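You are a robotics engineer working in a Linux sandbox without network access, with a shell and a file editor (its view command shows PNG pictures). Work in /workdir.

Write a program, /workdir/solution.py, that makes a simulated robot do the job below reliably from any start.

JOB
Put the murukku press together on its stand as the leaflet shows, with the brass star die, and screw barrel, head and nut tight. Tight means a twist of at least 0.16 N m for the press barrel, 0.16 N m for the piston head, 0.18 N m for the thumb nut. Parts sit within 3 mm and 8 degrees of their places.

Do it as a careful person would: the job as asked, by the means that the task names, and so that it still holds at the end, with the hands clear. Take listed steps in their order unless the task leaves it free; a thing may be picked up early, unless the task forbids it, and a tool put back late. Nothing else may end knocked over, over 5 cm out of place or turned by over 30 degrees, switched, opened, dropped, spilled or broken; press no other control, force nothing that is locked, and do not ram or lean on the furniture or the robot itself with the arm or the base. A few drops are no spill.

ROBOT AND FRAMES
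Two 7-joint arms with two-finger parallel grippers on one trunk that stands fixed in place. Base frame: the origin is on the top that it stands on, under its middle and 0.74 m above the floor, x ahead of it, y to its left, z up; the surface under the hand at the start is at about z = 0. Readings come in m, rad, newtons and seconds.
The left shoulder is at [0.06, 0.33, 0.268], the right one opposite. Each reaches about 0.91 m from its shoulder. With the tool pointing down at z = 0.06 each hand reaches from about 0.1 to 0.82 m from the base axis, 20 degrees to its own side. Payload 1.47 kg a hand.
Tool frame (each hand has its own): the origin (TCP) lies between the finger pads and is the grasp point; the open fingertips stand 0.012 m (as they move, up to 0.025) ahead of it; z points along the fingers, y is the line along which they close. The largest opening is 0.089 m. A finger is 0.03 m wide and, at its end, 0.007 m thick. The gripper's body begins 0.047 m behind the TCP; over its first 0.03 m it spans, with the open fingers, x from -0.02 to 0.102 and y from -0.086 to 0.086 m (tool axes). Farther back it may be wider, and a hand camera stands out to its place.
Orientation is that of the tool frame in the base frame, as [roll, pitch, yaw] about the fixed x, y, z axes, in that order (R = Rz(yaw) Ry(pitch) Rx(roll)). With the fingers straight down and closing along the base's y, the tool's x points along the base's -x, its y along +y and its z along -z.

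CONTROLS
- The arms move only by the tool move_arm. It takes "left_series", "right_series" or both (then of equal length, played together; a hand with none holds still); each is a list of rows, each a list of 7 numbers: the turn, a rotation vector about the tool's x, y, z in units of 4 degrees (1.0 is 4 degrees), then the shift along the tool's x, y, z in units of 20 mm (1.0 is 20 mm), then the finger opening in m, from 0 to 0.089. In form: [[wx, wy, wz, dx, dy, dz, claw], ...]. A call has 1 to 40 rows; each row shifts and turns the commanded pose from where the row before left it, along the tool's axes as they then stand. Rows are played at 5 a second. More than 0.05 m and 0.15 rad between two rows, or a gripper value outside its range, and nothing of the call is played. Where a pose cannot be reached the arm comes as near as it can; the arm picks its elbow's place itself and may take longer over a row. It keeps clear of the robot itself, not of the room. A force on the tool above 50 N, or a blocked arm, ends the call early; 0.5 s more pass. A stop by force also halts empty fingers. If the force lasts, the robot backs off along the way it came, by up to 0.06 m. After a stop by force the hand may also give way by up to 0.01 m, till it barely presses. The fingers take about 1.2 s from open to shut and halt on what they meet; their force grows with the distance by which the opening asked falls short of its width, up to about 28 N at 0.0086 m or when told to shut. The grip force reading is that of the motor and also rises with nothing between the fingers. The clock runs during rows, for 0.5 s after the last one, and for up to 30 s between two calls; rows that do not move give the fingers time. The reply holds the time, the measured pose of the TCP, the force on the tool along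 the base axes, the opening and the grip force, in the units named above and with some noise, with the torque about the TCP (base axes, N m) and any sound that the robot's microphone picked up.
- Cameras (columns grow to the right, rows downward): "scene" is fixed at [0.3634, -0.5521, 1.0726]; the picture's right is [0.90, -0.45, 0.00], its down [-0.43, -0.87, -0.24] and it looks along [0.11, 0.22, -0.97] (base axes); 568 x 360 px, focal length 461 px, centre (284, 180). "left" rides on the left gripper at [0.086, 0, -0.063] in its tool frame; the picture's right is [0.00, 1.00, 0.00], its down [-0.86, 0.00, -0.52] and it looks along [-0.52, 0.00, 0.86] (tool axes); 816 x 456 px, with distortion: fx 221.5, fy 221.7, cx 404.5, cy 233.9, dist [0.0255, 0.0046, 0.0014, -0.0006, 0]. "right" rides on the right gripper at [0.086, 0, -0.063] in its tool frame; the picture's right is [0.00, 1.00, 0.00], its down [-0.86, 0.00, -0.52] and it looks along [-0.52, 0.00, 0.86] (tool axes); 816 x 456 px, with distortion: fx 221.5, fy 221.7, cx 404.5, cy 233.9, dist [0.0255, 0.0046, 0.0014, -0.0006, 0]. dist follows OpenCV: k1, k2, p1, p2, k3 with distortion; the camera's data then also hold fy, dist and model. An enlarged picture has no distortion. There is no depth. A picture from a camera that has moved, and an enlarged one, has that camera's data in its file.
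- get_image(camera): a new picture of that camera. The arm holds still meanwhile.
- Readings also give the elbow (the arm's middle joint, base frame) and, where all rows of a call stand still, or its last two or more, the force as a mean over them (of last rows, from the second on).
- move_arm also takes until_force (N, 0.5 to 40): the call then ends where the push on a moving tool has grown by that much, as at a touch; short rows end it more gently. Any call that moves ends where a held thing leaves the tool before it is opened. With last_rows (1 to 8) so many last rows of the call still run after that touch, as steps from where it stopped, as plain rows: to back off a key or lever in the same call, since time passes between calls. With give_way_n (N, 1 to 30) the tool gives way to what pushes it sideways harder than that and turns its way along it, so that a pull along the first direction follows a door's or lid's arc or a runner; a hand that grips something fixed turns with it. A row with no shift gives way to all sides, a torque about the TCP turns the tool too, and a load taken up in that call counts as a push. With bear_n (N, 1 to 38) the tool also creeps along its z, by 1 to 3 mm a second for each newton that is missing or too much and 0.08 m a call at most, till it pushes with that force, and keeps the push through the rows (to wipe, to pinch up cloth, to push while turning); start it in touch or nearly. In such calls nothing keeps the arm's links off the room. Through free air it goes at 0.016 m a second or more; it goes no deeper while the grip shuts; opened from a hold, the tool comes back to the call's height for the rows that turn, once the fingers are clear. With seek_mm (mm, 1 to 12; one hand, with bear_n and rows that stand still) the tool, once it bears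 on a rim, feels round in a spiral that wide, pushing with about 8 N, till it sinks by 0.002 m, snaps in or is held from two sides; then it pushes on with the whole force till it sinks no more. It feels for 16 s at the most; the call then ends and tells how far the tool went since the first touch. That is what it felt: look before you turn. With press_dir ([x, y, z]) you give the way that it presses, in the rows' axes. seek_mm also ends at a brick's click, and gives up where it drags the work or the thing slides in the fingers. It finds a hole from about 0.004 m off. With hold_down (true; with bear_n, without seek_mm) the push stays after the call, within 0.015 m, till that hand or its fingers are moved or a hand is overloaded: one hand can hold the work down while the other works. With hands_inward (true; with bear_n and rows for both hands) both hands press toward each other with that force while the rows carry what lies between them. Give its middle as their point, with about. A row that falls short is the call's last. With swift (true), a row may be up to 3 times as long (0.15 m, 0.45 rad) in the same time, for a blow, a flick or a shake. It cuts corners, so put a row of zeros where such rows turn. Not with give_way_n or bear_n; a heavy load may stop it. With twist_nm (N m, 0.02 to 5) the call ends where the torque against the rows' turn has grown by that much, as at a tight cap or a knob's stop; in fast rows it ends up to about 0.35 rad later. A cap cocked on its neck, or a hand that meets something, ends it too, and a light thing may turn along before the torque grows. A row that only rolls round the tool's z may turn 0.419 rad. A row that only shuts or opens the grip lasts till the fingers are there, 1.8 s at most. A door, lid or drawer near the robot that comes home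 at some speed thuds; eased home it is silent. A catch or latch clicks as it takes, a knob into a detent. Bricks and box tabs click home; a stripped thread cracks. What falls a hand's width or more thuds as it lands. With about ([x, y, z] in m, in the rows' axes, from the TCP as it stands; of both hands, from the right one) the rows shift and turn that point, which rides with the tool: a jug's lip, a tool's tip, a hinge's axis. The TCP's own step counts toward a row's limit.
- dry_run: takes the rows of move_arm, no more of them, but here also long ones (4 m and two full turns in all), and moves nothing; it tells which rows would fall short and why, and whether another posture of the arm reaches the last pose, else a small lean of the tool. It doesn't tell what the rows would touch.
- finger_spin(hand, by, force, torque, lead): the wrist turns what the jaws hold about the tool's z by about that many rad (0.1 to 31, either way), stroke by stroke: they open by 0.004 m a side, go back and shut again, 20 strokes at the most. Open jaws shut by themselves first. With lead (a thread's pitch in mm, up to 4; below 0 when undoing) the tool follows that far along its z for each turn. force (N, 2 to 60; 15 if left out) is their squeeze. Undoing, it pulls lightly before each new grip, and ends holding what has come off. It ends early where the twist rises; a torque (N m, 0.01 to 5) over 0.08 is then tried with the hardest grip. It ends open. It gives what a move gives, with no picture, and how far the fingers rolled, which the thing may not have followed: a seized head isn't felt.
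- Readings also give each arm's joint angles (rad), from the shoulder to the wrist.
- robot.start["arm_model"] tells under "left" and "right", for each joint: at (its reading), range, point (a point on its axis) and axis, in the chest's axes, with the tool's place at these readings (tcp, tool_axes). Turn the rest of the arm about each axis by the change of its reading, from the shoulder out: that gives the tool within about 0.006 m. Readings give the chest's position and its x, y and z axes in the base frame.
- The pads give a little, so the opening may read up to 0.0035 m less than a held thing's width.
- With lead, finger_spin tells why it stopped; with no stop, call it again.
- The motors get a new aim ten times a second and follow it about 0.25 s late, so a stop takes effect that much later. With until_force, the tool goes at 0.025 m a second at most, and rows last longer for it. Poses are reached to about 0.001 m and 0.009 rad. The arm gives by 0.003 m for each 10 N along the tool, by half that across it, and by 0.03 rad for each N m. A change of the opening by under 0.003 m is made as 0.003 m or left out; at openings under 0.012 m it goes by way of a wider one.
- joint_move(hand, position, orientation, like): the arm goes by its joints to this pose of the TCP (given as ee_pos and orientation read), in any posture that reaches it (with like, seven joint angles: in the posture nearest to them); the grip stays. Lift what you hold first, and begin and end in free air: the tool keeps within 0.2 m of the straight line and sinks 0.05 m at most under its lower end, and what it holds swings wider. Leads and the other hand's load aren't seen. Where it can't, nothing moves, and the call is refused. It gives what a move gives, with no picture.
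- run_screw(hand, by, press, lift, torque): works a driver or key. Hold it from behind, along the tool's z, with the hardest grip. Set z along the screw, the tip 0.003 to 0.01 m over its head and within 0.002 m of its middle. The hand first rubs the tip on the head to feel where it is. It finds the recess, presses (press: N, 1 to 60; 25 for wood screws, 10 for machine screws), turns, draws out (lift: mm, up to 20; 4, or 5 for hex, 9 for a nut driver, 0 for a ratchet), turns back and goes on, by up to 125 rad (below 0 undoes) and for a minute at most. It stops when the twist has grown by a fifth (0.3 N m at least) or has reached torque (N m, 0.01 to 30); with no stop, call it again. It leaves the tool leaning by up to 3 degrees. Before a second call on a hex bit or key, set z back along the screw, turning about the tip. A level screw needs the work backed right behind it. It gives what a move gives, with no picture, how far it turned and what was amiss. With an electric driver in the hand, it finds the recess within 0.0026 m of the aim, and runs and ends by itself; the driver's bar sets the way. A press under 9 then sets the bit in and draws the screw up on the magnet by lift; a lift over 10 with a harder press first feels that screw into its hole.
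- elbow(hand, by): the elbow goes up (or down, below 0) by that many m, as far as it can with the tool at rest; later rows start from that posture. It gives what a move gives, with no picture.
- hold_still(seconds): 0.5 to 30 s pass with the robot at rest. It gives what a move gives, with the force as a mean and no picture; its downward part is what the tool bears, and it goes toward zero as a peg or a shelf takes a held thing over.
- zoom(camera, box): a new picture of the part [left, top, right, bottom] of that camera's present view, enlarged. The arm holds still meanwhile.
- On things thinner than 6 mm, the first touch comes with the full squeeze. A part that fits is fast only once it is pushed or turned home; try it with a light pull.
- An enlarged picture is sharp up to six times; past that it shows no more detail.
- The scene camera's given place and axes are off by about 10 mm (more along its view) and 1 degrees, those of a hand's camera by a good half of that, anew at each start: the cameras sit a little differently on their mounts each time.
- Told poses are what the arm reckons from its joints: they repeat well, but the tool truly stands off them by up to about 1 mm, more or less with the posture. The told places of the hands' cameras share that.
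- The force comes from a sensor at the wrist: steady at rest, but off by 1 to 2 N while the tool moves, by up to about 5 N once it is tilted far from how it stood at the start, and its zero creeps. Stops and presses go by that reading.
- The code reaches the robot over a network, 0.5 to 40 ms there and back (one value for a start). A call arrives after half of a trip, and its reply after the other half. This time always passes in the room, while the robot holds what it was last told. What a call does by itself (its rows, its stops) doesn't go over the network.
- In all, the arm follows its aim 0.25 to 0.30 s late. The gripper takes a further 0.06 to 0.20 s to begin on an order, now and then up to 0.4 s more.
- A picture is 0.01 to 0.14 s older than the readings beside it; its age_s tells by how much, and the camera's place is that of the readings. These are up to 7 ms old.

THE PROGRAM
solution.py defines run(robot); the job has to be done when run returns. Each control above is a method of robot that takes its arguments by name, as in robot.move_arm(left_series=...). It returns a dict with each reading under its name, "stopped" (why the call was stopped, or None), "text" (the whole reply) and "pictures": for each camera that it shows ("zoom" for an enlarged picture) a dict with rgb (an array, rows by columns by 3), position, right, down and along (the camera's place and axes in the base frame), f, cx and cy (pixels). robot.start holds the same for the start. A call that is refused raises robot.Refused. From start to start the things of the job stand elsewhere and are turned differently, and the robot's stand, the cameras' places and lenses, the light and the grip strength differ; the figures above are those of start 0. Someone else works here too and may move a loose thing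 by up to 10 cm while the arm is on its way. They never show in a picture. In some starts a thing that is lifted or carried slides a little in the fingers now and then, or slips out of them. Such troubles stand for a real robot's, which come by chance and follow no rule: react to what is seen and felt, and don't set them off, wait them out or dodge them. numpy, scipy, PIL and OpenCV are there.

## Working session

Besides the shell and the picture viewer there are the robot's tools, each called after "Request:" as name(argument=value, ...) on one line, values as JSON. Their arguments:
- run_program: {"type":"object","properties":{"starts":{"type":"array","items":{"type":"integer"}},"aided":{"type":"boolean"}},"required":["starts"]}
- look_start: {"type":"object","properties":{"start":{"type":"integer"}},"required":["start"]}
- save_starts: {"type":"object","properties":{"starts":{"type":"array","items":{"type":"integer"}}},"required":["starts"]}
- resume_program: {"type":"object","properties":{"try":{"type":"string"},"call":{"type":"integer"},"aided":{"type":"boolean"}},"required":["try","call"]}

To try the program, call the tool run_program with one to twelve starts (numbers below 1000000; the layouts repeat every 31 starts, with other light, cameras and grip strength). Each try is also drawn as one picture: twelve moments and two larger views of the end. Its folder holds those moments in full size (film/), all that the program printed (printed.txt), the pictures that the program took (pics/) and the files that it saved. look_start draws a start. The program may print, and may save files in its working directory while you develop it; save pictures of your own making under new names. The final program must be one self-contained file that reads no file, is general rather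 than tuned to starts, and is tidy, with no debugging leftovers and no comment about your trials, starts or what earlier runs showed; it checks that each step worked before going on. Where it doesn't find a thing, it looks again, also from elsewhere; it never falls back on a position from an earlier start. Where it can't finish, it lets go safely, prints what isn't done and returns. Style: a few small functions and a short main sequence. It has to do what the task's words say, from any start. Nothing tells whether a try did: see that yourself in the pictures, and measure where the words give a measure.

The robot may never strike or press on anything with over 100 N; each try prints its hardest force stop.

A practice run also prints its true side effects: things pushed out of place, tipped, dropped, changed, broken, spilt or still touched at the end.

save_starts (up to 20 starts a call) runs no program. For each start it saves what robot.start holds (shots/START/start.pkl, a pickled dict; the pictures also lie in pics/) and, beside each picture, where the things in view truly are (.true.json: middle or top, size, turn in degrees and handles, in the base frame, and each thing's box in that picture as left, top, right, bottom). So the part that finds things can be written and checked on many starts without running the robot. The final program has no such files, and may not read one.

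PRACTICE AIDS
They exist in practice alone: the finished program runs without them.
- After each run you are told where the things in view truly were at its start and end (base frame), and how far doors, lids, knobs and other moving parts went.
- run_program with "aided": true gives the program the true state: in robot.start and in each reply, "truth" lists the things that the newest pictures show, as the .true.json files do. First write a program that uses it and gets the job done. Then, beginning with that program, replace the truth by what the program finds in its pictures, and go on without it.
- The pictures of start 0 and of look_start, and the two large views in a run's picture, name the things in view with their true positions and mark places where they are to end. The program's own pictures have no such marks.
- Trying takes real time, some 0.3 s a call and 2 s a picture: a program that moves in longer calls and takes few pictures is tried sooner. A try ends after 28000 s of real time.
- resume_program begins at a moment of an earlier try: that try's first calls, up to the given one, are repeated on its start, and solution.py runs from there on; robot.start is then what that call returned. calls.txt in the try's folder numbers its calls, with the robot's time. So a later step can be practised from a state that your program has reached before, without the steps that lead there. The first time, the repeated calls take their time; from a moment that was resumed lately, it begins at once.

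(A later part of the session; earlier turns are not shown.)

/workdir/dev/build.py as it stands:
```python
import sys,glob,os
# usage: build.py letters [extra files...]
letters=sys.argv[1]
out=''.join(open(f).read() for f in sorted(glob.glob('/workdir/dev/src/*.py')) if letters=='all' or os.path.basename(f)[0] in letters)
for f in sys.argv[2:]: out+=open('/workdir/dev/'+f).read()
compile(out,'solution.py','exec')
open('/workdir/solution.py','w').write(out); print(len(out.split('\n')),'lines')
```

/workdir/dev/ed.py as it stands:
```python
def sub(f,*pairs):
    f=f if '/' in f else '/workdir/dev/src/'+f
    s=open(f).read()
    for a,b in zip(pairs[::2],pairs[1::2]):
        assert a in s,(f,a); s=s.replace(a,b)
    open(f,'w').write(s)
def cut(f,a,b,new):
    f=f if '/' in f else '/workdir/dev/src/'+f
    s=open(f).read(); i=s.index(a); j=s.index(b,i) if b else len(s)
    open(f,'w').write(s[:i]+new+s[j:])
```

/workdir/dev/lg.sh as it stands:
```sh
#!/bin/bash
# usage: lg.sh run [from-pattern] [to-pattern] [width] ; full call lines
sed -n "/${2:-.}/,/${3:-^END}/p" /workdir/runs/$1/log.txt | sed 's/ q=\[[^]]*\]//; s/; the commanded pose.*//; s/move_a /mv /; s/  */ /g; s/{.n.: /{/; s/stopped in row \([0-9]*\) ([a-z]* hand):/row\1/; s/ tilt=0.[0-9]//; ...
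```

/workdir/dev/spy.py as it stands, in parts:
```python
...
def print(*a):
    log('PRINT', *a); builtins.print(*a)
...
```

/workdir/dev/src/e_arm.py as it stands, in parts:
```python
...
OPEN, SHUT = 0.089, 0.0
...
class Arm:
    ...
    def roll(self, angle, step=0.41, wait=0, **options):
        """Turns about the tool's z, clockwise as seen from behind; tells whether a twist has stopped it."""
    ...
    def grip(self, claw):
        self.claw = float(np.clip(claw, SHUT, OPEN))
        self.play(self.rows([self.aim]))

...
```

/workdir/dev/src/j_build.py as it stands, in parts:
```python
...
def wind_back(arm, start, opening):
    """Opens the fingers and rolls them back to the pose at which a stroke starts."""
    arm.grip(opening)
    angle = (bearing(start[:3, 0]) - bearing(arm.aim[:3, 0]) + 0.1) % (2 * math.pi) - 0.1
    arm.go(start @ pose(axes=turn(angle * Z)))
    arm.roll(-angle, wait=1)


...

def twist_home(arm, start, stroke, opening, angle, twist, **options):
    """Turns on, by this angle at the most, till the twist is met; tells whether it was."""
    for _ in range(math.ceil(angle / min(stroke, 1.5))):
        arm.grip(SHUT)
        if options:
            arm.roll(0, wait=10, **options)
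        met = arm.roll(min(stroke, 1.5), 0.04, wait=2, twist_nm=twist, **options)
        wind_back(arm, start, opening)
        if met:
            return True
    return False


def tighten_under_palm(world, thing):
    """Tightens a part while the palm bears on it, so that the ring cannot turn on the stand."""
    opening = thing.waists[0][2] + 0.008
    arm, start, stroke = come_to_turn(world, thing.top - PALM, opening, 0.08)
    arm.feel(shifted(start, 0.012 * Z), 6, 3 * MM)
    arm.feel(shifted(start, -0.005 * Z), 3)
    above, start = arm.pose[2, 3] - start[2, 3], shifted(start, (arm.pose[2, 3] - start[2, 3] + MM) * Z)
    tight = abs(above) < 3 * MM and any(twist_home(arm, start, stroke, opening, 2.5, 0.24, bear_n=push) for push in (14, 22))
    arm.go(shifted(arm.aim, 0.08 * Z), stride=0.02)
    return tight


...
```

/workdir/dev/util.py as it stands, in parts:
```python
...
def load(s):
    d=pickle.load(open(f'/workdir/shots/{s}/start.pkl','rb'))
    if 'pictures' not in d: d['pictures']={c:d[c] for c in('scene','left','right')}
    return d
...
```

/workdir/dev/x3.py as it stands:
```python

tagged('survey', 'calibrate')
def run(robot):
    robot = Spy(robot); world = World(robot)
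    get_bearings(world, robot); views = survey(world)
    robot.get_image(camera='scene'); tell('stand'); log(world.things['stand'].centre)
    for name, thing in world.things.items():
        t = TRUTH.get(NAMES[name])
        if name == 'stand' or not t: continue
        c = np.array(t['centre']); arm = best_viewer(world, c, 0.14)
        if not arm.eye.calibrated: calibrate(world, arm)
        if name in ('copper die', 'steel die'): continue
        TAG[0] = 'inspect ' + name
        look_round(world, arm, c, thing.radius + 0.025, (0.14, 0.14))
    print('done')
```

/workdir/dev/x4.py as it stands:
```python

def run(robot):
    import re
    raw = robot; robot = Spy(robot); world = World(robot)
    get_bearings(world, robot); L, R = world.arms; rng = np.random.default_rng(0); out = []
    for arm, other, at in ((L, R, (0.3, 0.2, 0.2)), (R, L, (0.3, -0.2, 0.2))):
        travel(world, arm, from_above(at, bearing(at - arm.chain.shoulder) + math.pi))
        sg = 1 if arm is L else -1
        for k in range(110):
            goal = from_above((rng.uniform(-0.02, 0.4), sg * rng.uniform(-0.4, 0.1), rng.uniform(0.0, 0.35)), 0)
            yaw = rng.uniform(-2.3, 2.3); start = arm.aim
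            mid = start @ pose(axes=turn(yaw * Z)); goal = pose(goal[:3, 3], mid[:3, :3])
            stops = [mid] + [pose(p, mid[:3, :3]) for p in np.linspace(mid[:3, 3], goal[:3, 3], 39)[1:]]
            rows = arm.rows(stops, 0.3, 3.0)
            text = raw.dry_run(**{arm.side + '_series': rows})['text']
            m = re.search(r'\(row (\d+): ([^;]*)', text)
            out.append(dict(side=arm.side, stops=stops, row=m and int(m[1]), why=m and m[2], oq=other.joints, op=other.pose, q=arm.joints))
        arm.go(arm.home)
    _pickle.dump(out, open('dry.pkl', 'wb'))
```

```bash
cd /workdir; cat runs/028_start28/printed.txt; dev/lg.sh 028_start28 "> check_press" "END" 200 | grep -v -e 'calibrate' | awk '!/mv r \{1\} /' | head -150
```

```text
> check_press right
 fit check_press stand 1.00 [-0.0001 0.0013 -0. 0. -0. -0.0277]
> look_in_hand right
 = look_in_hand washer None slid [0. 0. 0. 0. 0. 0.] [0.4169 -0.1485 0.1885] true [0.417, -0.149, 0.189] tilt 1 yaw -103.0
> seat right
 #384 mv r {28, until_force: 3} t=772 p=[0.413 -0.1515 0.187 ] yaw=120 f=[0.6 0.4 0.6] tq=[-0.08 0.14 -0.01] w=0.0217 g=28 row25 FORCE
 = foot_height 0.1648
 #385 mv r {2} t=773 p=[0.4158 -0.1491 0.1896] yaw=120 f=[0.8 0.6 0.4] tq=[-0.09 0.13 -0.02] w=0.0217 g=28 
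 #386 mv r {19, until_force: 3} t=775 p=[0.4163 -0.1488 0.1871] yaw=120 f=[0.5 0.5 0.9] tq=[-0.1 0.15 0. ] w=0.0217 g=28 row6 FORCE
 = foot_height 0.1661
 #387 mv r {2} t=776 p=[0.4169 -0.1492 0.1902] yaw=120 f=[0.8 0.5 0.4] tq=[-0.08 0.13 -0.02] w=0.0217 g=28 
 #388 mv r {20, until_force: 3} t=778 p=[0.4174 -0.1495 0.1871] yaw=120 f=[0.6 0.1 1.2] tq=[-0.04 0.13 0. ] w=0.0217 g=28 row5 FORCE
 = foot_height 0.1661
 #389 mv r {2} t=779 p=[0.4169 -0.1483 0.1898] yaw=120 f=[0.7 0.3 0.3] tq=[-0.06 0.11 -0.01] w=0.0217 g=28 
 #390 mv r {20, until_force: 3} t=780 p=[0.4168 -0.1477 0.1864] yaw=120 f=[0.6 0.4 1. ] tq=[-0.03 0.17 -0.01] w=0.0217 g=28 row6 FORCE
 = foot_height 0.1654
 #391 mv r {2} t=781 p=[0.4155 -0.1487 0.1897] yaw=120 f=[0.8 0.3 0.3] tq=[-0.06 0.12 -0.01] w=0.0217 g=28 
 #392 mv r {19, until_force: 3} t=785 p=[0.4157 -0.1485 0.1767] yaw=120 f=[0.6 1.1 0.8] tq=[-0.01 0.15 -0.01] w=0.0217 g=28 row16 FORCE
 = foot_height 0.1557
 #394 mv r {5} t=788 p=[0.4158 -0.1491 0.2476] yaw=120 f=[0.8 0.2 0.6] tq=[-0.05 0.12 -0.02] w=0.0363 g=0 
==== STEP 8 nut on the stud call 394 real 51 cpu 10
 = choose_plan nut right True
> inspect nut right
 #396 mv r {11} t=793 p=[0.6447 -0.333 0.141 ] yaw=120 f=[1. 0.2 0.4] tq=[-0.03 0.15 -0.01] w=0.0887 g=0 
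 #400 mv r {25} t=800 p=[0.645 -0.3306 0.1404] yaw=-90 f=[1. 0.4 0.4] tq=[-0.07 0.16 -0.02] w=0.0887 g=0 
 = inspect nut True [0.6449 -0.3296 0.019 ] tilt 0.0 true [0.645, -0.331, 0.019] tilt 0 yaw -148.0
 = choose_plan nut right True
> pick nut right
 #403 mv r {16} t=807 p=[0.6453 -0.3289 0.1117] yaw=-179 f=[1. 0.4 0.3] tq=[-0.07 0.16 -0.01] w=0.0415 g=0 
> last_look nut right
 fit last_look nut 1.00 [-0.0014 -0.0007 0. -0. 0. 0.0215]
 #406 mv r {14, until_force: 6} t=811 p=[0.6451 -0.3293 0.0401] yaw=-179 f=[0.8 0.4 0.5] tq=[-0.06 0.13 -0.01] w=0.0415 g=0 
 #408 mv r {5} t=814 p=[0.6446 -0.329 0.0805] yaw=-179 f=[0.8 0.3 -0.4] tq=[-0.05 0.13 -0.01] w=0.0279 g=28 
 #410 mv r {19} t=819 p=[0.4165 -0.1482 0.2129] yaw=-150 f=[0.7 0.5 -0.1] tq=[-0.08 0.11 -0.01] w=0.0279 g=28 
> check_press right
 fit check_press stand 0.93 [0.0004 0.0022 -0. 0. 0. -0.0223]
> look_in_hand right
 fit look_in_hand nut 0.95 [-0.003 -0.0001 0.001 0.0003 -0.0013 0. ]
 = look_in_hand nut None slid [0. 0. 0. 0. 0. 0.] [0.4158 -0.1497 0.1929] true [0.416, -0.149, 0.195] tilt 0 yaw -118.0
> seat right
 #416 mv r {28, until_force: 3} t=827 p=[0.4183 -0.1534 0.1935] yaw=-150 f=[0.5 0.2 0.9] tq=[-0.06 0.14 -0.01] w=0.0279 g=28 row25 FORCE
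 = foot_height 0.1640
 #417 mv r {2} t=828 p=[0.4162 -0.1493 0.1968] yaw=-150 f=[0.7 0.3 -0.2] tq=[-0.05 0.11 -0.01] w=0.0279 g=27 
 #418 mv r {16, until_force: 3} t=829 p=[0.4165 -0.1493 0.1936] yaw=-150 f=[0.7 0.2 0.8] tq=[-0.04 0.12 -0.01] w=0.0279 g=28 row5 FORCE
 = foot_height 0.1661
 #419 mv r {2} t=830 p=[0.4173 -0.1496 0.1967] yaw=-150 f=[0.8 0.4 -0.1] tq=[-0.06 0.13 -0.01] w=0.0279 g=28 
 #420 mv r {17, until_force: 3} t=832 p=[0.4176 -0.1494 0.1936] yaw=-150 f=[0.6 0.1 1. ] tq=[-0.04 0.11 -0.01] w=0.0279 g=28 row6 FORCE
 = foot_height 0.1661
 #421 mv r {2} t=833 p=[0.4162 -0.1482 0.1964] yaw=-150 f=[0.8 0.4 -0.1] tq=[-0.06 0.13 -0.02] w=0.0279 g=28 
 #422 mv r {17, until_force: 3} t=835 p=[0.4164 -0.1484 0.1908] yaw=-150 f=[0.1 -0.9 0.7] tq=[-0.11 0.11 -0.01] w=0.0279 g=28 row7 FORCE
 = foot_height 0.1633
 #424 mv r {5} t=838 p=[0.416 -0.1486 0.262 ] yaw=-150 f=[0.6 0.5 0.5] tq=[-0.07 0.09 -0.02] w=0.0415 g=0 
==== STEP 9 nut tight call 424 real 93 cpu 16
> run_down nut
 #426 mv r {5} t=839 p=[0.416 -0.1491 0.2325] yaw=-150 f=[0.6 0.4 0.5] tq=[-0.07 0.1 -0.01] w=0.0387 g=0 
 #429 mv r {8} t=842 p=[0.4162 -0.1482 0.2326] yaw=0 f=[0.5 0.6 0.5] tq=[-0.09 0.09 -0.01] w=0.0387 g=0 
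 #430 mv r {14, until_force: 6} t=845 p=[0.4167 -0.1489 0.1924] yaw=-0 f=[0.6 0.3 0.3] tq=[-0.06 0.11 -0.01] w=0.0387 g=0 
 #432 mv r {36, bear_n: 4, twist_nm: 0.08} t=855 p=[0.4172 -0.1484 0.1921] yaw=60 f=[-0.2 1.6 5.2] tq=[-0.03 0.11 0. ] w=0.0279 g=28 
 #436 mv r {14} t=862 p=[0.4166 -0.1492 0.1917] yaw=0 f=[0.5 0.2 0.5] tq=[-0.04 0.08 -0.02] w=0.0400 g=0 
 #438 mv r {36, bear_n: 4, twist_nm: 0.08} t=871 p=[0.4166 -0.149 0.1912] yaw=60 f=[1.5 -0.4 5.1] tq=[-0.11 0.09 0. ] w=0.0279 g=28 
 #441 mv r {14} t=877 p=[0.4157 -0.1493 0.1892] yaw=0 f=[1.1 0.3 0.3] tq=[-0.05 0.16 -0.02] w=0.0400 g=0 
 #443 mv r {36, bear_n: 4, twist_nm: 0.08} t=886 p=[0.4164 -0.1505 0.1886] yaw=60 f=[1.4 -0.6 5.4] tq=[-0.06 0.08 0.01] w=0.0279 g=28 
 #447 mv r {14} t=893 p=[0.416 -0.15 0.1899] yaw=0 f=[0.8 0.3 0.6] tq=[-0.05 0.12 -0.02] w=0.0397 g=0 
 #449 mv r {36, bear_n: 4, twist_nm: 0.08} t=904 p=[0.4161 -0.1495 0.189 ] yaw=60 f=[0.5 -1.1 4.1] tq=[-0.11 0.1 0. ] w=0.0279 g=28 
 #453 mv r {14} t=911 p=[0.416 -0.1494 0.1892] yaw=-0 f=[0.7 0.4 0.7] tq=[-0.06 0.11 -0.01] w=0.0400 g=0 
 #455 mv r {36, bear_n: 4, twist_nm: 0.08} t=921 p=[0.4166 -0.1497 0.1884] yaw=60 f=[-0.2 0.8 3.7] tq=[-0.08 0.11 0. ] w=0.0279 g=28 
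 #459 mv r {14} t=927 p=[0.4158 -0.1489 0.1888] yaw=0 f=[0.3 0.6 0.5] tq=[-0.09 0.07 -0.01] w=0.0400 g=0 
 #461 mv r {36, bear_n: 4, twist_nm: 0.08} t=936 p=[0.4162 -0.1489 0.1881] yaw=60 f=[-0.2 -1.4 4.7] tq=[-0.13 0.09 0.01] w=0.0279 g=28 
 #464 mv r {14} t=942 p=[0.4163 -0.149 0.1869] yaw=0 f=[0.7 0.2 0.7] tq=[-0.03 0.11 -0.02] w=0.0400 g=0 
 #466 mv r {36, bear_n: 4, twist_nm: 0.08} t=951 p=[0.4167 -0.1488 0.1856] yaw=60 f=[-0.5 0.4 3.6] tq=[-0.05 0.1 0.01] w=0.0279 g=28 
 #469 mv r {14} t=956 p=[0.4155 -0.1495 0.1854] yaw=0 f=[0.3 0.4 0.6] tq=[-0.05 0.05 -0.02] w=0.0400 g=0 
 #471 mv r {36, bear_n: 4, twist_nm: 0.08} t=961 p=[0.4165 -0.149 0.1854] yaw=-66 f=[-0.4 2. 1.6] tq=[-0.07 0.13 -0.06] w=0.0279 g=28 row11 the torque grew by the amount asked
 #474 mv r {4} t=964 p=[0.417 -0.1489 0.1862] yaw=0 f=[0.6 0.4 0.7] tq=[-0.05 0.08 -0.02] w=0.0400 g=0 
 #476 mv r {36, bear_n: 4, twist_nm: 0.08} t=967 p=[0.417 -0.1485 0.1863] yaw=-0 f=[-0.5 1.2 1. ] tq=[-0.02 0.05 -0.06] w=0.0276 g=28 row5 the torque grew by the amount asked
 #479 mv r {2} t=970 p=[0.4167 -0.1498 0.1865] yaw=-0 f=[0.4 0.6 0.8] tq=[-0.1 0.07 -0.01] w=0.0400 g=0 
 #480 mv r {3} t=971 p=[0.4157 -0.15 0.2267] yaw=-0 f=[0.3 0.5 0.3] tq=[-0.07 0.06 -0.01] w=0.0400 g=0 
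> tighten_nut nut
> feel_top
 #482 mv r {3} t=973 p=[0.4161 -0.1498 0.2252] yaw=-0 f=[0. 0.5 0.6] tq=[-0.08 0.01 -0.02] w=0.0000 g=23 
 #484 mv r {26, until_force: 3} t=978 p=[0.4169 -0.15 0.1962] yaw=-0 f=[0.2 0.7 1. ] tq=[-0.11 0.05 -0.02] w=0.0000 g=22 row18 FORCE
 #485 mv r {2} t=979 p=[0.4158 -0.1495 0.2353] yaw=0 f=[0.3 0.6 0.2] tq=[-0.08 0.05 -0.02] w=0.0000 g=22 
 = feel_top 0.1717 expected 0.1710
> gauge_stack right
 #487 mv r {3} t=982 p=[0.4153 -0.1491 0.2579] yaw=-0 f=[0.2 0.5 0.6] tq=[-0.08 0.05 -0.02] w=0.0887 g=0 
 #490 mv r {29} t=989 p=[0.4158 -0.149 0.2578] yaw=-180 f=[0.2 0.6 0.5] tq=[-0.09 0.03 -0.01] w=0.0887 g=0 
 fit fit_stack stand 0.97 [0.0006 0.0021 -0. 0. -0. 0.1341]
 fit fit_stack press 0.83 [-0.0017 -0.001 -0. -0. 0. 0.0187]
 = gauge_stack [0.4152 -0.1481 0. ] stand [0.4169 -0.1473] true [0.417, -0.148, 0.011] tilt 0 yaw -104.0 | true [0.416, -0.148, 0.164] tilt 0 yaw -126.0
 #493 mv r {12} t=992 p=[0.2687 -0.1935 0.55 ] yaw=-147 f=[0.3 0.4 0.4] tq=[-0.05 0.06 -0.02] w=0.0887 g=0 
 #495 mv l {32} t=1001 p=[0.3795 -0.0134 0.205 ] tilt=65.1 yaw=-75 f=[-0.1 -0.6 -0.6] tq=[-0.04 -0.01 0.01] w=0.0000 g=23 
 #496 mv l {24, until_force: 3} t=1006 p=[0.3961 -0.0747 0.1766] tilt=65.1 yaw=-75 f=[0. -0.3 -0.3] tq=[-0.02 0. -0.01] w=0.0000 g=23 
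 #498 mv r {12} t=1010 p=[0.4147 -0.1478 0.2252] yaw=165 f=[0.3 0.6 0.3] tq=[-0.08 0.05 -0.01] w=0.0400 g=0 
 #501 mv r {5} t=1012 p=[0.4147 -0.1481 0.2257] yaw=-105 f=[0.2 0.6 0.6] tq=[-0.09 0.04 -0.02] w=0.0400 g=0 
 #502 mv r {14, until_force: 6} t=1015 p=[0.4148 -0.1478 0.1848] yaw=-105 f=[0.4 0.5 0.6] tq=[-0.06 0.07 -0.01] w=0.0400 g=0 
 #504 mv r {40, twist_nm: 0.25} t=1028 p=[0.4152 -0.148 0.1847] yaw=169 f=[1. -0.3 0.5] tq=[-0.01 0.09 0.09] w=0.0267 g=28 
 #507 mv r {5} t=1031 p=[0.4148 -0.148 0.1864] yaw=-105 f=[0.2 0.4 0.4] tq=[-0.05 0.04 -0.02] w=0.0400 g=0 
 #509 mv r {40, twist_nm: 0.25} t=1036 p=[0.4153 -0.1484 0.1875] yaw=-121 f=[1.4 0. 1.7] tq=[-0.07 0.09 -0.03] w=0.0273 g=28 row10 the torque grew by the amount asked
 #512 mv r {2} t=1039 p=[0.4153 -0.148 0.1865] yaw=-105 f=[0.2 0.7 0.6] tq=[-0.1 0.04 -0.02] w=0.0397 g=0 
 #513 mv r {3} t=1040 p=[0.4146 -0.1484 0.2261] yaw=-105 f=[0.4 0.5 0.7] tq=[-0.08 0.07 -0.02] w=0.0397 g=0 
> stop_steadying left
 #515 mv r {12} t=1043 p=[0.2691 -0.1949 0.5505] yaw=-147 f=[0.3 0.5 0.8] tq=[-0.08 0.06 -0.01] w=0.0397 g=0 
 #516 mv l {5} t=1044 p=[0.3794 -0.0134 0.2063] tilt=65.1 yaw=-75 f=[0. -0.8 -0.8] tq=[-0.05 -0.01 -0.01] w=0.0000 g=22 
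 #517 mv l {1} t=1045 p=[0.3793 -0.0144 0.2038] tilt=65.1 yaw=-75 f=[0.1 -0.4 -0.4] tq=[-0.03 0.01 -0.03] w=0.0000 g=23 
> withdraw
 #519 mv l {28} t=1052 p=[0.2598 0.1796 0.5497] yaw=143 f=[0.2 -0.2 -0.3] tq=[0.06 0.02 -0.02] w=0.0000 g=22 
END real 294 cpu 20
```

View /workdir/runs/028_start28/film.png

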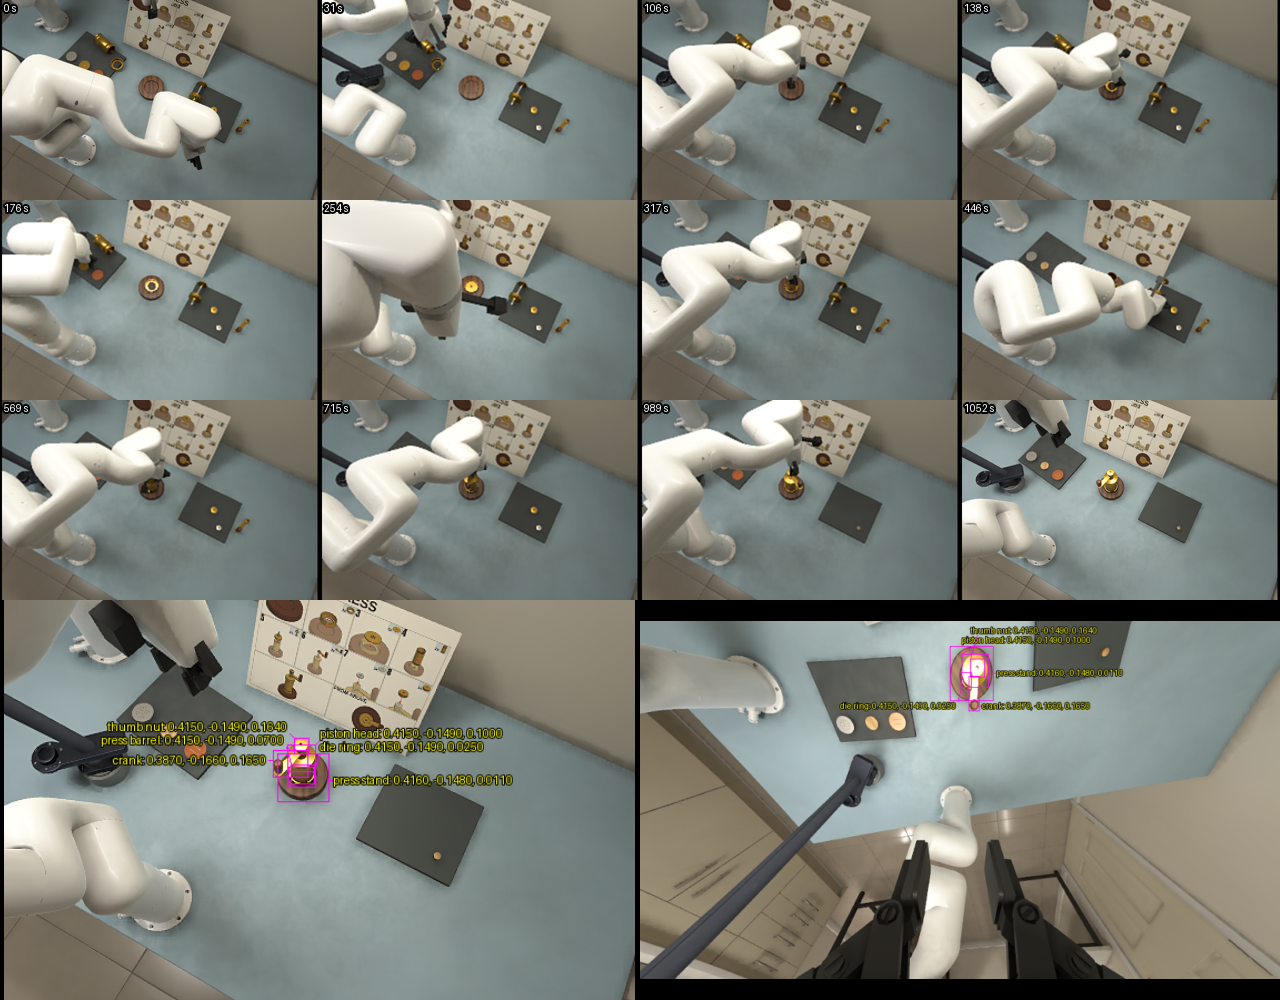

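```bash
cd /workdir; python - <<'E'
import pickle
S=pickle.load(open('runs/028_start28/shots.pkl','rb'))
for s in S:
    t=s['truth']
    print(s['n'],s['tag'],{k:(t[k]['yaw'],t[k]['tilt']) for k in('crank','thumb nut','piston head','press barrel','die ring','press stand')})
print(t['thumb nut'])
E
dev/lg.sh 028_start28 "#50[2]" "#51[3]" 220; grep -h -i -e twist -e torque dev/x3.py dev/x4.py | head -30
```

```text
368 inspect washer {'crank': (-61.0, 7), 'thumb nut': (-148.0, 0), 'piston head': (29.0, 0), 'press barrel': (84.0, 0), 'die ring': (134.0, 0), 'press stand': (-103.0, 0)}
371 inspect washer {'crank': (-61.0, 7), 'thumb nut': (-148.0, 0), 'piston head': (29.0, 0), 'press barrel': (84.0, 0), 'die ring': (134.0, 0), 'press stand': (-103.0, 0)}
374 last_look washer {'crank': (-61.0, 7), 'thumb nut': (-148.0, 0), 'piston head': (29.0, 0), 'press barrel': (84.0, 0), 'die ring': (134.0, 0), 'press stand': (-103.0, 0)}
381 check_press {'crank': (-61.0, 7), 'thumb nut': (-148.0, 0), 'piston head': (29.0, 0), 'press barrel': (84.0, 0), 'die ring': (134.0, 0), 'press stand': (-103.0, 0)}
398 inspect nut {'crank': (-62.0, 6), 'thumb nut': (-148.0, 0), 'piston head': (29.0, 0), 'press barrel': (84.0, 0), 'die ring': (134.0, 0), 'press stand': (-103.0, 0)}
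401 inspect nut {'crank': (-62.0, 6), 'thumb nut': (-148.0, 0), 'piston head': (29.0, 0), 'press barrel': (84.0, 0), 'die ring': (134.0, 0), 'press stand': (-103.0, 0)}
404 last_look nut {'crank': (-62.0, 6), 'thumb nut': (-148.0, 0), 'piston head': (29.0, 0), 'press barrel': (84.0, 0), 'die ring': (134.0, 0), 'press stand': (-103.0, 0)}
412 check_press {'crank': (-62.0, 6), 'thumb nut': (-118.0, 0), 'piston head': (29.0, 0), 'press barrel': (84.0, 0), 'die ring': (134.0, 0), 'press stand': (-103.0, 0)}
413 look_in_hand {'crank': (-62.0, 6), 'thumb nut': (-118.0, 0), 'piston head': (29.0, 0), 'press barrel': (84.0, 0), 'die ring': (134.0, 0), 'press stand': (-103.0, 0)}
488 gauge_stack {'crank': (-72.0, 0), 'thumb nut': (-126.0, 0), 'piston head': (19.0, 0), 'press barrel': (74.0, 0), 'die ring': (124.0, 0), 'press stand': (-104.0, 0)}
491 gauge_stack {'crank': (-72.0, 0), 'thumb nut': (-126.0, 0), 'piston head': (19.0, 0), 'press barrel': (74.0, 0), 'die ring': (124.0, 0), 'press stand': (-104.0, 0)}
{'name': 'thumb nut', 'centre': [0.416, -0.148, 0.164], 'size': [0.028, 0.028, 0.014], 'yaw': -126.0, 'tilt': 0, 'foot_top_z': [0.157, 0.171]}
 #502 mv r {14, until_force: 6} t=1015 p=[0.4148 -0.1478 0.1848] yaw=-105 f=[0.4 0.5 0.6] tq=[-0.06 0.07 -0.01] w=0.0400 g=0 
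 #503 mv r {1} t=1016 p=[0.4152 -0.1478 0.1851] yaw=-105 f=[1.8 -0.2 1.4] tq=[-0.04 0.02 -0.01] w=0.0276 g=28 
 #504 mv r {40, twist_nm: 0.25} t=1028 p=[0.4152 -0.148 0.1847] yaw=169 f=[1. -0.3 0.5] tq=[-0.01 0.09 0.09] w=0.0267 g=28 
 #505 mv r {1} t=1029 p=[0.4151 -0.1479 0.1856] yaw=169 f=[0.4 0.3 0.9] tq=[-0.04 0.07 -0.02] w=0.0400 g=0 
 #506 mv r {1} t=1030 p=[0.4152 -0.148 0.1866] yaw=169 f=[0.4 0.6 0.4] tq=[-0.08 0.07 -0.02] w=0.0400 g=0 
 #507 mv r {5} t=1031 p=[0.4148 -0.148 0.1864] yaw=-105 f=[0.2 0.4 0.4] tq=[-0.05 0.04 -0.02] w=0.0400 g=0 
 #508 mv r {1} t=1032 p=[0.4151 -0.148 0.1877] yaw=-105 f=[1.3 0.1 1. ] tq=[-0.05 0.05 0. ] w=0.0273 g=28 
 #509 mv r {40, twist_nm: 0.25} t=1036 p=[0.4153 -0.1484 0.1875] yaw=-121 f=[1.4 0. 1.7] tq=[-0.07 0.09 -0.03] w=0.0273 g=28 row10 the torque grew by the amount asked
 #510 mv r {1} t=1037 p=[0.4153 -0.1484 0.1874] yaw=-121 f=[0.5 0.4 0.8] tq=[-0.06 0.09 -0.02] w=0.0397 g=0 
 #511 mv r {1} t=1038 p=[0.4152 -0.1486 0.1866] yaw=-121 f=[0.5 0.3 0.6] tq=[-0.05 0.08 -0.02] w=0.0397 g=0 
 #512 mv r {2} t=1039 p=[0.4153 -0.148 0.1865] yaw=-105 f=[0.2 0.7 0.6] tq=[-0.1 0.04 -0.02] w=0.0397 g=0 
 #513 mv r {3} t=1040 p=[0.4146 -0.1484 0.2261] yaw=-105 f=[0.4 0.5 0.7] tq=[-0.08 0.07 -0.02] w=0.0397 g=0 
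```

```bash
cd /workdir; cat > /tmp/e1.py <<'E'
import sys; sys.path.insert(0,'dev')
from ed import *
cut('j_build.py','def twist_home','def tighten_under_palm','''def twist_home(arm, start, stroke, opening, angle, twist, **options):
    """Turns on, by this angle at the most, till the twist has been met twice; tells whether it has."""
    met = 0
    for _ in range(math.ceil(angle / min(stroke, 1.5)) + 2):
        arm.grip(SHUT)
        if options:
            arm.roll(0, wait=10, **options)
        met += arm.roll(min(stroke, 1.5), 0.04, wait=2, twist_nm=twist, **options)
        wind_back(arm, start, opening)
        if met == 2:
            break
    return met == 2


''')
E
python /tmp/e1.py; sed -i "s#^RESUME = .*#RESUME = None#" dev/x5.py; python dev/build.py all spy.py x5.py
```

```text
1898 lines
```

Request:
run_program(starts=[3,18,1,2,0,13], aided=true)

```text
start 3: the program ran to its end; ended at 146 s after 62 calls; force stops 0; side effects: none; picture: runs/029_start3/film.png
truly, at the start (base frame, m): press stand middle [0.329, 0.222, 0.011], turned -137.0 degrees; die ring middle [0.457, 0.6, 0.016], turned -116.0 degrees; star die middle [0.315, 0.47, 0.022], turned -90.0 degrees; crank middle [0.32, -0.065, 0.035], turned 167.0 degrees; washer middle [0.245, -0.113, 0.023], turned -105.0 degrees; press barrel middle [0.39, 0.484, 0.037], turned 56.0 degrees; piston head middle [0.346, -0.183, 0.038], turned -122.0 degrees; thumb nut middle [0.317, -0.274, 0.007], turned -52.0 degrees; crank board middle [0.314, -0.07, 0.011], turned -105.0 degrees; ribbon die middle [0.315, 0.39, 0.022], turned -90.0 degrees; murukku press leaflet middle [0.58, 0.221, 0.133], turned -90.0 degrees; die board middle [0.365, 0.47, 0.011], turned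 -90.0 degrees; sev die middle [0.315, 0.55, 0.022], turned -90.0 degrees
truly, at the end (base frame, m): press stand middle [0.329, 0.222, 0.011], turned -137.0 degrees; die ring middle [0.577, 0.542, 0.008], turned -118.0 degrees; star die middle [0.315, 0.47, 0.022], turned -90.0 degrees; crank middle [0.32, -0.065, 0.035], turned 167.0 degrees; washer middle [0.245, -0.113, 0.023], turned -105.0 degrees; press barrel middle [0.391, 0.488, 0.037], turned 74.0 degrees; piston head middle [0.346, -0.183, 0.038], turned -122.0 degrees; thumb nut middle [0.317, -0.274, 0.007], turned -52.0 degrees; die board middle [0.365, 0.47, 0.011], turned -90.0 degrees; sev die middle [0.315, 0.55, 0.022], turned -90.0 degrees; ribbon die middle [0.315, 0.39, 0.022], turned -90.0 degrees; murukku press leaflet middle [0.58, 0.221, 0.133], turned -90.0 degrees
~~~~~~~~~~~^^^
    rcount = _count_reduce_items(arr, axis, keepdims=keepdims, where=where)
    items *= arr.shape[mu.normalize_axis_index(ax, arr.ndim)]
                       ~~~~~~~~~~~~~~~~~~~~~~~^^^^^^^^^^^^^^
numpy.exceptions.AxisError: axis 1 is out of bounds for array of dimension 0

start 18: the program ran to its end; ended at 452 s after 226 calls; force stops 0; side effects: press barrel is still touched; picture: runs/029_start18/film.png
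truly, at the start (base frame, m): press stand middle [0.296, 0.214, 0.011], turned -162.0 degrees; die ring middle [0.459, 0.483, 0.02], turned -139.0 degrees; star die middle [0.31, 0.473, 0.022], turned -91.0 degrees; crank middle [0.305, -0.053, 0.035], turned -29.0 degrees; washer middle [0.299, -0.189, 0.023], turned -95.0 degrees; press barrel middle [0.435, 0.567, 0.037], turned -159.0 degrees; piston head middle [0.44, -0.029, 0.038], turned 97.0 degrees; thumb nut middle [0.368, -0.242, 0.019], turned 13.0 degrees; die board middle [0.36, 0.473, 0.011], turned -91.0 degrees; sev die middle [0.311, 0.553, 0.022], turned -91.0 degrees; ribbon die middle [0.31, 0.393, 0.022], turned -91.0 degrees; murukku press leaflet middle [0.587, 0.158, 0.133], turned -91.0 degrees; crank board middle [0.358, -0.134, 0.011], turned -95.0 degrees
truly, at the end (base frame, m): press stand middle [0.296, 0.214, 0.011], turned -162.0 degrees; die ring middle [0.295, 0.214, 0.025], turned 114.0 degrees; star die middle [0.296, 0.214, 0.021], turned -152.0 degrees; crank middle [0.305, -0.053, 0.035], turned -29.0 degrees; washer middle [0.299, -0.189, 0.023], turned -95.0 degrees; press barrel middle [0.173, 0.282, 0.053], turned 105.0 degrees; piston head middle [0.44, -0.029, 0.038], turned 97.0 degrees; thumb nut middle [0.368, -0.242, 0.019], turned 13.0 degrees
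Setback: the barrel is not on the press.
Setback: the barrel is not on the press.
Setback: the barrel is not on the press.
Setback: the barrel is not on the press.
Setback: the barrel is not on the press.
Setback: the barrel is not on the press.
Not done: barrel tight, head on the barrel, head tight, crank on the square, washer on the stud, nut on the stud, nut tight

start 1: the program ran to its end; ended at 297 s after 156 calls; force stops 0; side effects: none; picture: runs/029_start1/film.png
truly, at the start (base frame, m): press stand middle [0.342, 0.236, 0.011], turned 3.0 degrees; die ring middle [0.612, 0.237, 0.02], turned -133.0 degrees; star die middle [0.583, 0.345, 0.022], turned -133.0 degrees; crank middle [0.177, 0.003, 0.035], turned -127.0 degrees; washer middle [0.127, -0.087, 0.023], turned -137.0 degrees; press barrel middle [0.721, 0.255, 0.034], turned -73.0 degrees; piston head middle [0.208, -0.097, 0.04], turned 42.0 degrees; thumb nut middle [0.119, -0.163, 0.013], turned -55.0 degrees; murukku press leaflet middle [0.569, -0.046, 0.133], turned -135.0 degrees; ribbon die middle [0.528, 0.286, 0.022], turned -133.0 degrees; crank board middle [0.209, -0.086, 0.011], turned -137.0 degrees; sev die middle [0.637, 0.404, 0.022], turned -133.0 degrees; die board middle [0.619, 0.311, 0.011], turned -133.0 degrees
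truly, at the end (base frame, m): press stand middle [0.342, 0.235, 0.011], turned 3.0 degrees; die ring middle [0.341, 0.236, 0.025], turned -133.0 degrees; star die middle [0.341, 0.237, 0.021], turned -150.0 degrees; crank middle [0.177, 0.003, 0.035], turned -127.0 degrees; washer middle [0.127, -0.087, 0.023], turned -137.0 degrees; press barrel middle [1.122, 0.378, 0.025], turned -165.0 degrees; piston head middle [0.208, -0.097, 0.04], turned 42.0 degrees; thumb nut middle [0.119, -0.163, 0.013], turned -55.0 degrees; ribbon die middle [0.528, 0.286, 0.022], turned -133.0 degrees; die board middle [0.619, 0.311, 0.011], turned -133.0 degrees; murukku press leaflet middle [0.569, -0.046, 0.133], turned -135.0 degrees; sev die middle [0.637, 0.404, 0.022], turned -133.0 degrees
~~~~~~~~~~~^^^
    rcount = _count_reduce_items(arr, axis, keepdims=keepdims, where=where)
    items *= arr.shape[mu.normalize_axis_index(ax, arr.ndim)]
                       ~~~~~~~~~~~~~~~~~~~~~~~^^^^^^^^^^^^^^
numpy.exceptions.AxisError: axis 1 is out of bounds for array of dimension 0

start 2: the program ran to its end; ended at 459 s after 242 calls; force stops 0; side effects: none; picture: runs/029_start2/film.png
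truly, at the start (base frame, m): press stand middle [0.173, -0.045, 0.011], turned 48.0 degrees; die ring middle [0.325, 0.302, 0.02], turned 24.0 degrees; star die middle [0.236, 0.347, 0.022], turned -87.0 degrees; crank middle [0.241, -0.268, 0.035], turned 167.0 degrees; washer middle [0.26, -0.34, 0.023], turned -90.0 degrees; press barrel middle [0.349, 0.43, 0.037], turned -86.0 degrees; piston head middle [0.371, -0.266, 0.04], turned -105.0 degrees; thumb nut middle [0.307, -0.182, 0.019], turned 168.0 degrees; murukku press leaflet middle [0.534, -0.014, 0.133], turned -91.0 degrees; ribbon die middle [0.24, 0.267, 0.022], turned -87.0 degrees; die board middle [0.286, 0.35, 0.011], turned -87.0 degrees
truly, at the end (base frame, m): press stand middle [0.173, -0.045, 0.011], turned 48.0 degrees; die ring middle [0.173, -0.045, 0.025], turned -17.0 degrees; star die middle [0.174, -0.044, 0.021], turned -138.0 degrees; crank middle [0.241, -0.268, 0.035], turned 167.0 degrees; washer middle [0.26, -0.34, 0.023], turned -90.0 degrees; press barrel middle [0.099, -0.193, 0.025], turned 143.0 degrees; piston head middle [0.371, -0.266, 0.04], turned -105.0 degrees; thumb nut middle [0.307, -0.182, 0.019], turned 168.0 degrees
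Setback: the barrel is not on the press.
Setback: the barrel is not on the press.
Setback: the barrel is not on the press.
Setback: the barrel is not on the press.
Setback: the barrel is not on the press.
Setback: the barrel is not on the press.
Not done: barrel tight, head on the barrel, head tight, crank on the square, washer on the stud, nut on the stud, nut tight

start 0: the program ran to its end; ended at 831 s after 491 calls; force stops 0; side effects: none; picture: runs/029_start0/film.png
truly, at the start (base frame, m): press stand middle [0.472, -0.208, 0.011], turned -84.0 degrees; die ring middle [0.36, -0.04, 0.02], turned -50.0 degrees; star die middle [0.232, -0.073, 0.022], turned -30.0 degrees; crank middle [0.739, -0.366, 0.035], turned -178.0 degrees; washer middle [0.69, -0.493, 0.023], turned -45.0 degrees; press barrel middle [0.219, 0.06, 0.037], turned 29.0 degrees; piston head middle [0.618, -0.278, 0.03], turned 85.0 degrees; thumb nut middle [0.844, -0.463, 0.007], turned -20.0 degrees; murukku press leaflet middle [0.624, -0.035, 0.133], turned -42.0 degrees; ribbon die middle [0.302, -0.113, 0.022], turned -30.0 degrees; die board middle [0.257, -0.03, 0.011], turned -30.0 degrees; crank board middle [0.686, -0.411, 0.011], turned -45.0 degrees; sev die middle [0.162, -0.034, 0.022], turned -30.0 degrees
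truly, at the end (base frame, m): press stand middle [0.472, -0.208, 0.011], turned -84.0 degrees; die ring middle [0.471, -0.209, 0.025], turned -74.0 degrees; star die middle [0.47, -0.208, 0.021], turned -73.0 degrees; crank middle [0.739, -0.366, 0.035], turned -178.0 degrees; washer middle [0.69, -0.493, 0.023], turned -45.0 degrees; press barrel middle [0.308, -0.256, 0.025], turned -71.0 degrees; piston head middle [0.618, -0.278, 0.03], turned 85.0 degrees; thumb nut middle [0.844, -0.463, 0.007], turned -20.0 degrees
Setback: the barrel has been moved.
Setback: the barrel does not go into its place.
Setback: the barrel does not go into its place.
Setback: the barrel is not on the press.
Setback: the barrel is not on the press.
Setback: the barrel is not on the press.
Setback: the barrel is not on the press.
Setback: the barrel is not on the press.
Setback: the barrel is not on the press.
Not done: barrel tight, head on the barrel, head tight, crank on the square, washer on the stud, nut on the stud, nut tight

start 13: the program ran to its end; ended at 647 s after 366 calls; force stops 0; side effects: none; picture: runs/029_start13/film.png
truly, at the start (base frame, m): press stand middle [0.202, -0.045, 0.011], turned -75.0 degrees; die ring middle [0.283, 0.224, 0.02], turned -179.0 degrees; star die middle [0.215, 0.22, 0.022], turned -90.0 degrees; crank middle [0.183, -0.237, 0.035], turned 93.0 degrees; press barrel middle [0.39, 0.211, 0.033], turned -77.0 degrees; piston head middle [0.354, -0.128, 0.028], turned -150.0 degrees; thumb nut middle [0.28, -0.423, 0.019], turned -114.0 degrees; murukku press leaflet middle [0.496, -0.018, 0.133], turned -91.0 degrees; crank board middle [0.265, -0.33, 0.011], turned -90.0 degrees; ribbon die middle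 [0.215, 0.14, 0.022], turned -90.0 degrees
truly, at the end (base frame, m): press stand middle [0.202, -0.045, 0.011], turned -75.0 degrees; die ring middle [0.202, -0.045, 0.025], turned 137.0 degrees; star die middle [0.201, -0.044, 0.021], turned -125.0 degrees; crank middle [0.183, -0.237, 0.035], turned 93.0 degrees; washer middle [0.21, -0.39, 0.023], turned -90.0 degrees; press barrel middle [0.032, 0.094, 0.025], turned 24.0 degrees; piston head middle [0.354, -0.128, 0.028], turned -150.0 degrees; thumb nut middle [0.28, -0.423, 0.019], turned -114.0 degrees
Setback: the barrel does not go into its place.
Setback: the barrel is not on the press.
Setback: the barrel is not on the press.
Setback: the barrel is not on the press.
Setback: the barrel is not on the press.
Setback: the barrel is not on the press.
Setback: the barrel is not on the press.
Not done: barrel tight, head on the barrel, head tight, crank on the square, washer on the stud, nut on the stud, nut tight
```

```bash
cd /workdir; for r in 18 2; do dev/lg.sh 029_start$r "STEP 2" "TROUBLE" 200 | sed -n '/> check_press/,$p' | head -40; echo; done
```

```text
> check_press left
 fit check_press stand 1.00 [0.0002 0.0001 -0. 0. -0. 0.0145]
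> look_in_hand left
 fit look_in_hand barrel 0.71 [-0.0014 0.0008 0.0016 -0.0058 -0.0093 0. ]
 fit look_in_hand barrel 0.57 [-0.0037 0.0016 0.0044 0.0105 0.0268 -0.0012]
 fit look_in_hand barrel 0.89 [0.0038 -0.0025 0.0014 -0.0156 -0.0291 -0.0004]
 = look_in_hand barrel None slid [-0.0153 0.0089 0.0048 0.1348 0.2304 0.0005] [0.291 0.2157 0.1043] true [0.295, 0.213, 0.102] tilt 180 yaw -5.0
 #139 mv l {3} t=306 p=[0.29 0.2155 0.1423] tilt=15.2 yaw=150 f=[0.2 0.3 -1.8] tq=[-0.01 0.08 -0.01] w=0.0495 g=23 
> seat left
 #140 mv l {1} t=307 p=[0.2879 0.2119 0.1418] tilt=15.5 yaw=150 f=[0.2 0.3 -1.7] tq=[-0.02 0.08 -0.02] w=0.0495 g=23 
 #141 mv l {28, until_force: 3} t=312 p=[0.2877 0.2118 0.1234] tilt=15.4 yaw=150 f=[-0.1 0.5 -1.7] tq=[-0.04 0.04 -0.02] w=0.0495 g=22 row21 FORCE
 = foot_height 0.0348
 #142 mv l {2} t=312 p=[0.2896 0.2165 0.126 ] tilt=15.4 yaw=150 f=[0. 0.1 -1.9] tq=[0.02 0.05 -0.01] w=0.0495 g=23 
 #143 mv l {18, until_force: 3} t=314 p=[0.2896 0.2165 0.1216] tilt=15.4 yaw=150 f=[0.4 0.2 -1.8] tq=[0.01 0.11 -0.01] w=0.0495 g=22 row8 FORCE
 = foot_height 0.0312
 #144 mv l {2} t=315 p=[0.2911 0.2163 0.1244] tilt=15.4 yaw=150 f=[0.2 0.3 -1.8] tq=[-0.02 0.09 -0.02] w=0.0495 g=23 
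 #145 mv l {16, until_force: 3} t=317 p=[0.291 0.2162 0.122 ] tilt=15.3 yaw=150 f=[0.2 0.4 -1.8] tq=[-0.03 0.08 -0.02] w=0.0495 g=22 row5 FORCE
 = foot_height 0.0316
 #146 mv l {2} t=318 p=[0.2906 0.2173 0.1247] tilt=15.3 yaw=150 f=[0.1 0.3 -1.8] tq=[-0.01 0.08 -0.02] w=0.0495 g=23 
 #147 mv l {16, until_force: 3} t=320 p=[0.2905 0.2174 0.1221] tilt=15.3 yaw=150 f=[0.2 0.5 -1.9] tq=[-0.03 0.08 -0.02] w=0.0495 g=23 row5 FORCE
 = foot_height 0.0317
 #148 mv l {2} t=320 p=[0.2899 0.2175 0.1251] tilt=15.3 yaw=150 f=[0.2 0.5 -2.1] tq=[-0.05 0.07 -0.03] w=0.0495 g=22 
 #149 mv l {17, until_force: 3} t=322 p=[0.2899 0.218 0.1223] tilt=15.3 yaw=150 f=[0.1 0.3 -1.9] tq=[-0.01 0.06 0. ] w=0.0495 g=22 row5 FORCE
 = foot_height 0.0319
 #150 mv l {2} t=323 p=[0.2887 0.216 0.1252] tilt=15.3 yaw=150 f=[0. 0.2 -1.9] tq=[0. 0.06 -0.01] w=0.0495 g=22 
 #151 mv l {17, until_force: 3} t=325 p=[0.2883 0.2169 0.1217] tilt=15.3 yaw=150 f=[0.1 0.4 -2. ] tq=[-0.04 0.07 -0.02] w=0.0495 g=22 row6 FORCE
 = foot_height 0.0313
 #152 mv l {2} t=326 p=[0.2901 0.2151 0.1248] tilt=15.3 yaw=150 f=[0. 0.3 -1.8] tq=[-0.01 0.05 0. ] w=0.0495 g=23 
 #153 mv l {16, until_force: 3} t=327 p=[0.2898 0.2149 0.1223] tilt=15.3 yaw=150 f=[0.3 0.5 -1.8] tq=[-0.04 0.1 -0.02] w=0.0495 g=23 row5 FORCE
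 = foot_height 0.0319
 #154 mv l {2} t=328 p=[0.2906 0.2151 0.1257] tilt=15.3 yaw=150 f=[0. 0.3 -1.9] tq=[-0.01 0.05 -0.01] w=0.0495 g=22 
 #155 mv l {17, until_force: 3} t=330 p=[0.2906 0.2151 0.1221] tilt=15.3 yaw=150 f=[0.3 0.4 -2. ] tq=[-0.02 0.09 -0.01] w=0.0495 g=24 row7 FORCE
 = foot_height 0.0317
 #156 mv l {2} t=331 p=[0.2922 0.2171 0.1251] tilt=15.3 yaw=150 f=[0. 0.4 -2. ] tq=[-0.03 0.05 -0.01] w=0.0495 g=22 
 #157 mv l {17, until_force: 3} t=332 p=[0.2922 0.2166 0.1223] tilt=15.3 yaw=150 f=[0.1 0.2 -1.8] tq=[0. 0.07 -0.01] w=0.0495 g=23 row5 FORCE
 = foot_height 0.0319
 #158 mv l {2} t=333 p=[0.2928 0.2172 0.1255] tilt=15.3 yaw=150 f=[0.1 0.1 -2. ] tq=[0.01 0.05 0. ] w=0.0495 g=22 
 #159 mv l {17, until_force: 3} t=335 p=[0.2923 0.2174 0.1227] tilt=15.3 yaw=150 f=[0. 0.1 -2. ] tq=[0.02 0.05 0. ] w=0.0495 g=23 row5 FORCE
 = foot_height 0.0323
 #160 mv l {2} t=336 p=[0.2912 0.2183 0.1256] tilt=15.3 yaw=150 f=[0.3 0.3 -2.1] tq=[-0.02 0.08 -0.02] w=0.0495 g=23 

> check_press right
 fit check_press stand 0.98 [0.0003 -0.0002 -0. 0. 0. 0.015 ]
> look_in_hand right
 fit look_in_hand barrel 0.59 [0.0008 -0.0031 0.0024 -0.019 0.0087 -0. ]
 fit look_in_hand barrel 0.49 [-0.0005 -0.003 0.0056 -0.0493 0.012 -0.0003]
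 fit look_in_hand barrel 0.87 [0.0028 0.0045 0.0014 0.0391 -0.0083 -0.0006]
 = look_in_hand barrel None slid [-0.0045 -0.0165 0.0049 -0.2505 0.07 0.0002] [0.1723 -0.0498 0.1022] true [0.174, -0.045, 0.1] tilt 0 yaw -117.0
 #179 mv r {3} t=349 p=[0.1728 -0.0511 0.1411] tilt=14.6 yaw=-105 f=[0.1 0. -2.4] tq=[-0.02 0.01 -0.02] w=0.0496 g=27 
> seat right
 #180 mv r {1} t=350 p=[0.1774 -0.0522 0.1412] tilt=15.0 yaw=-105 f=[0. 0.2 -2.3] tq=[-0.04 0.01 -0.04] w=0.0496 g=28 
 #181 mv r {28, until_force: 3} t=354 p=[0.1779 -0.053 0.1247] tilt=15.0 yaw=-105 f=[0.4 0. -2.2] tq=[-0.02 0.07 -0.01] w=0.0496 g=27 row18 FORCE
 = foot_height 0.0362
 #182 mv r {2} t=355 p=[0.1721 -0.0499 0.128 ] tilt=14.7 yaw=-105 f=[0.6 -0.2 -2.3] tq=[0.01 0.08 -0.01] w=0.0496 g=27 
 #183 mv r {18, until_force: 3} t=357 p=[0.1719 -0.0499 0.1226] tilt=14.6 yaw=-105 f=[0.6 0.1 -2.5] tq=[-0.02 0.08 -0.01] w=0.0496 g=28 row8 FORCE
 = foot_height 0.0309
 #184 mv r {1} t=358 p=[0.172 -0.0498 0.1227] tilt=14.6 yaw=-105 f=[0.5 0.2 0.1] tq=[-0.02 0.06 -0.01] w=0.0643 g=0 
 #185 mv r {5} t=360 p=[0.1668 -0.0672 0.1901] tilt=14.7 yaw=-105 f=[0.2 0.3 0.4] tq=[-0.04 0.03 -0.02] w=0.0643 g=0 
==== STEP 3 barrel tight call 185 real 468 cpu 88
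> run_down barrel
 #187 mv r {4} t=361 p=[0.1738 -0.0447 0.1609] yaw=-105 f=[0.1 0.1 0. ] tq=[0. 0.01 -0.03] w=0.0611 g=0 
 #190 mv r {8} t=364 p=[0.1734 -0.0448 0.1608] yaw=45 f=[0. -0.2 -0.2] tq=[0.03 -0.01 -0.02] w=0.0611 g=0 
 #191 mv r {14, until_force: 6} t=367 p=[0.1736 -0.0449 0.1199] yaw=45 f=[-0.1 -0.1 -0.1] tq=[0.02 -0.03 -0.02] w=0.0611 g=0 
 #192 mv r {1} t=369 p=[0.1736 -0.045 0.1197] yaw=45 f=[0.2 0.2 -0.1] tq=[-0.02 0.02 -0.02] w=0.0000 g=23 
< TROUBLE in run_down barrel : the barrel is not on the press
```

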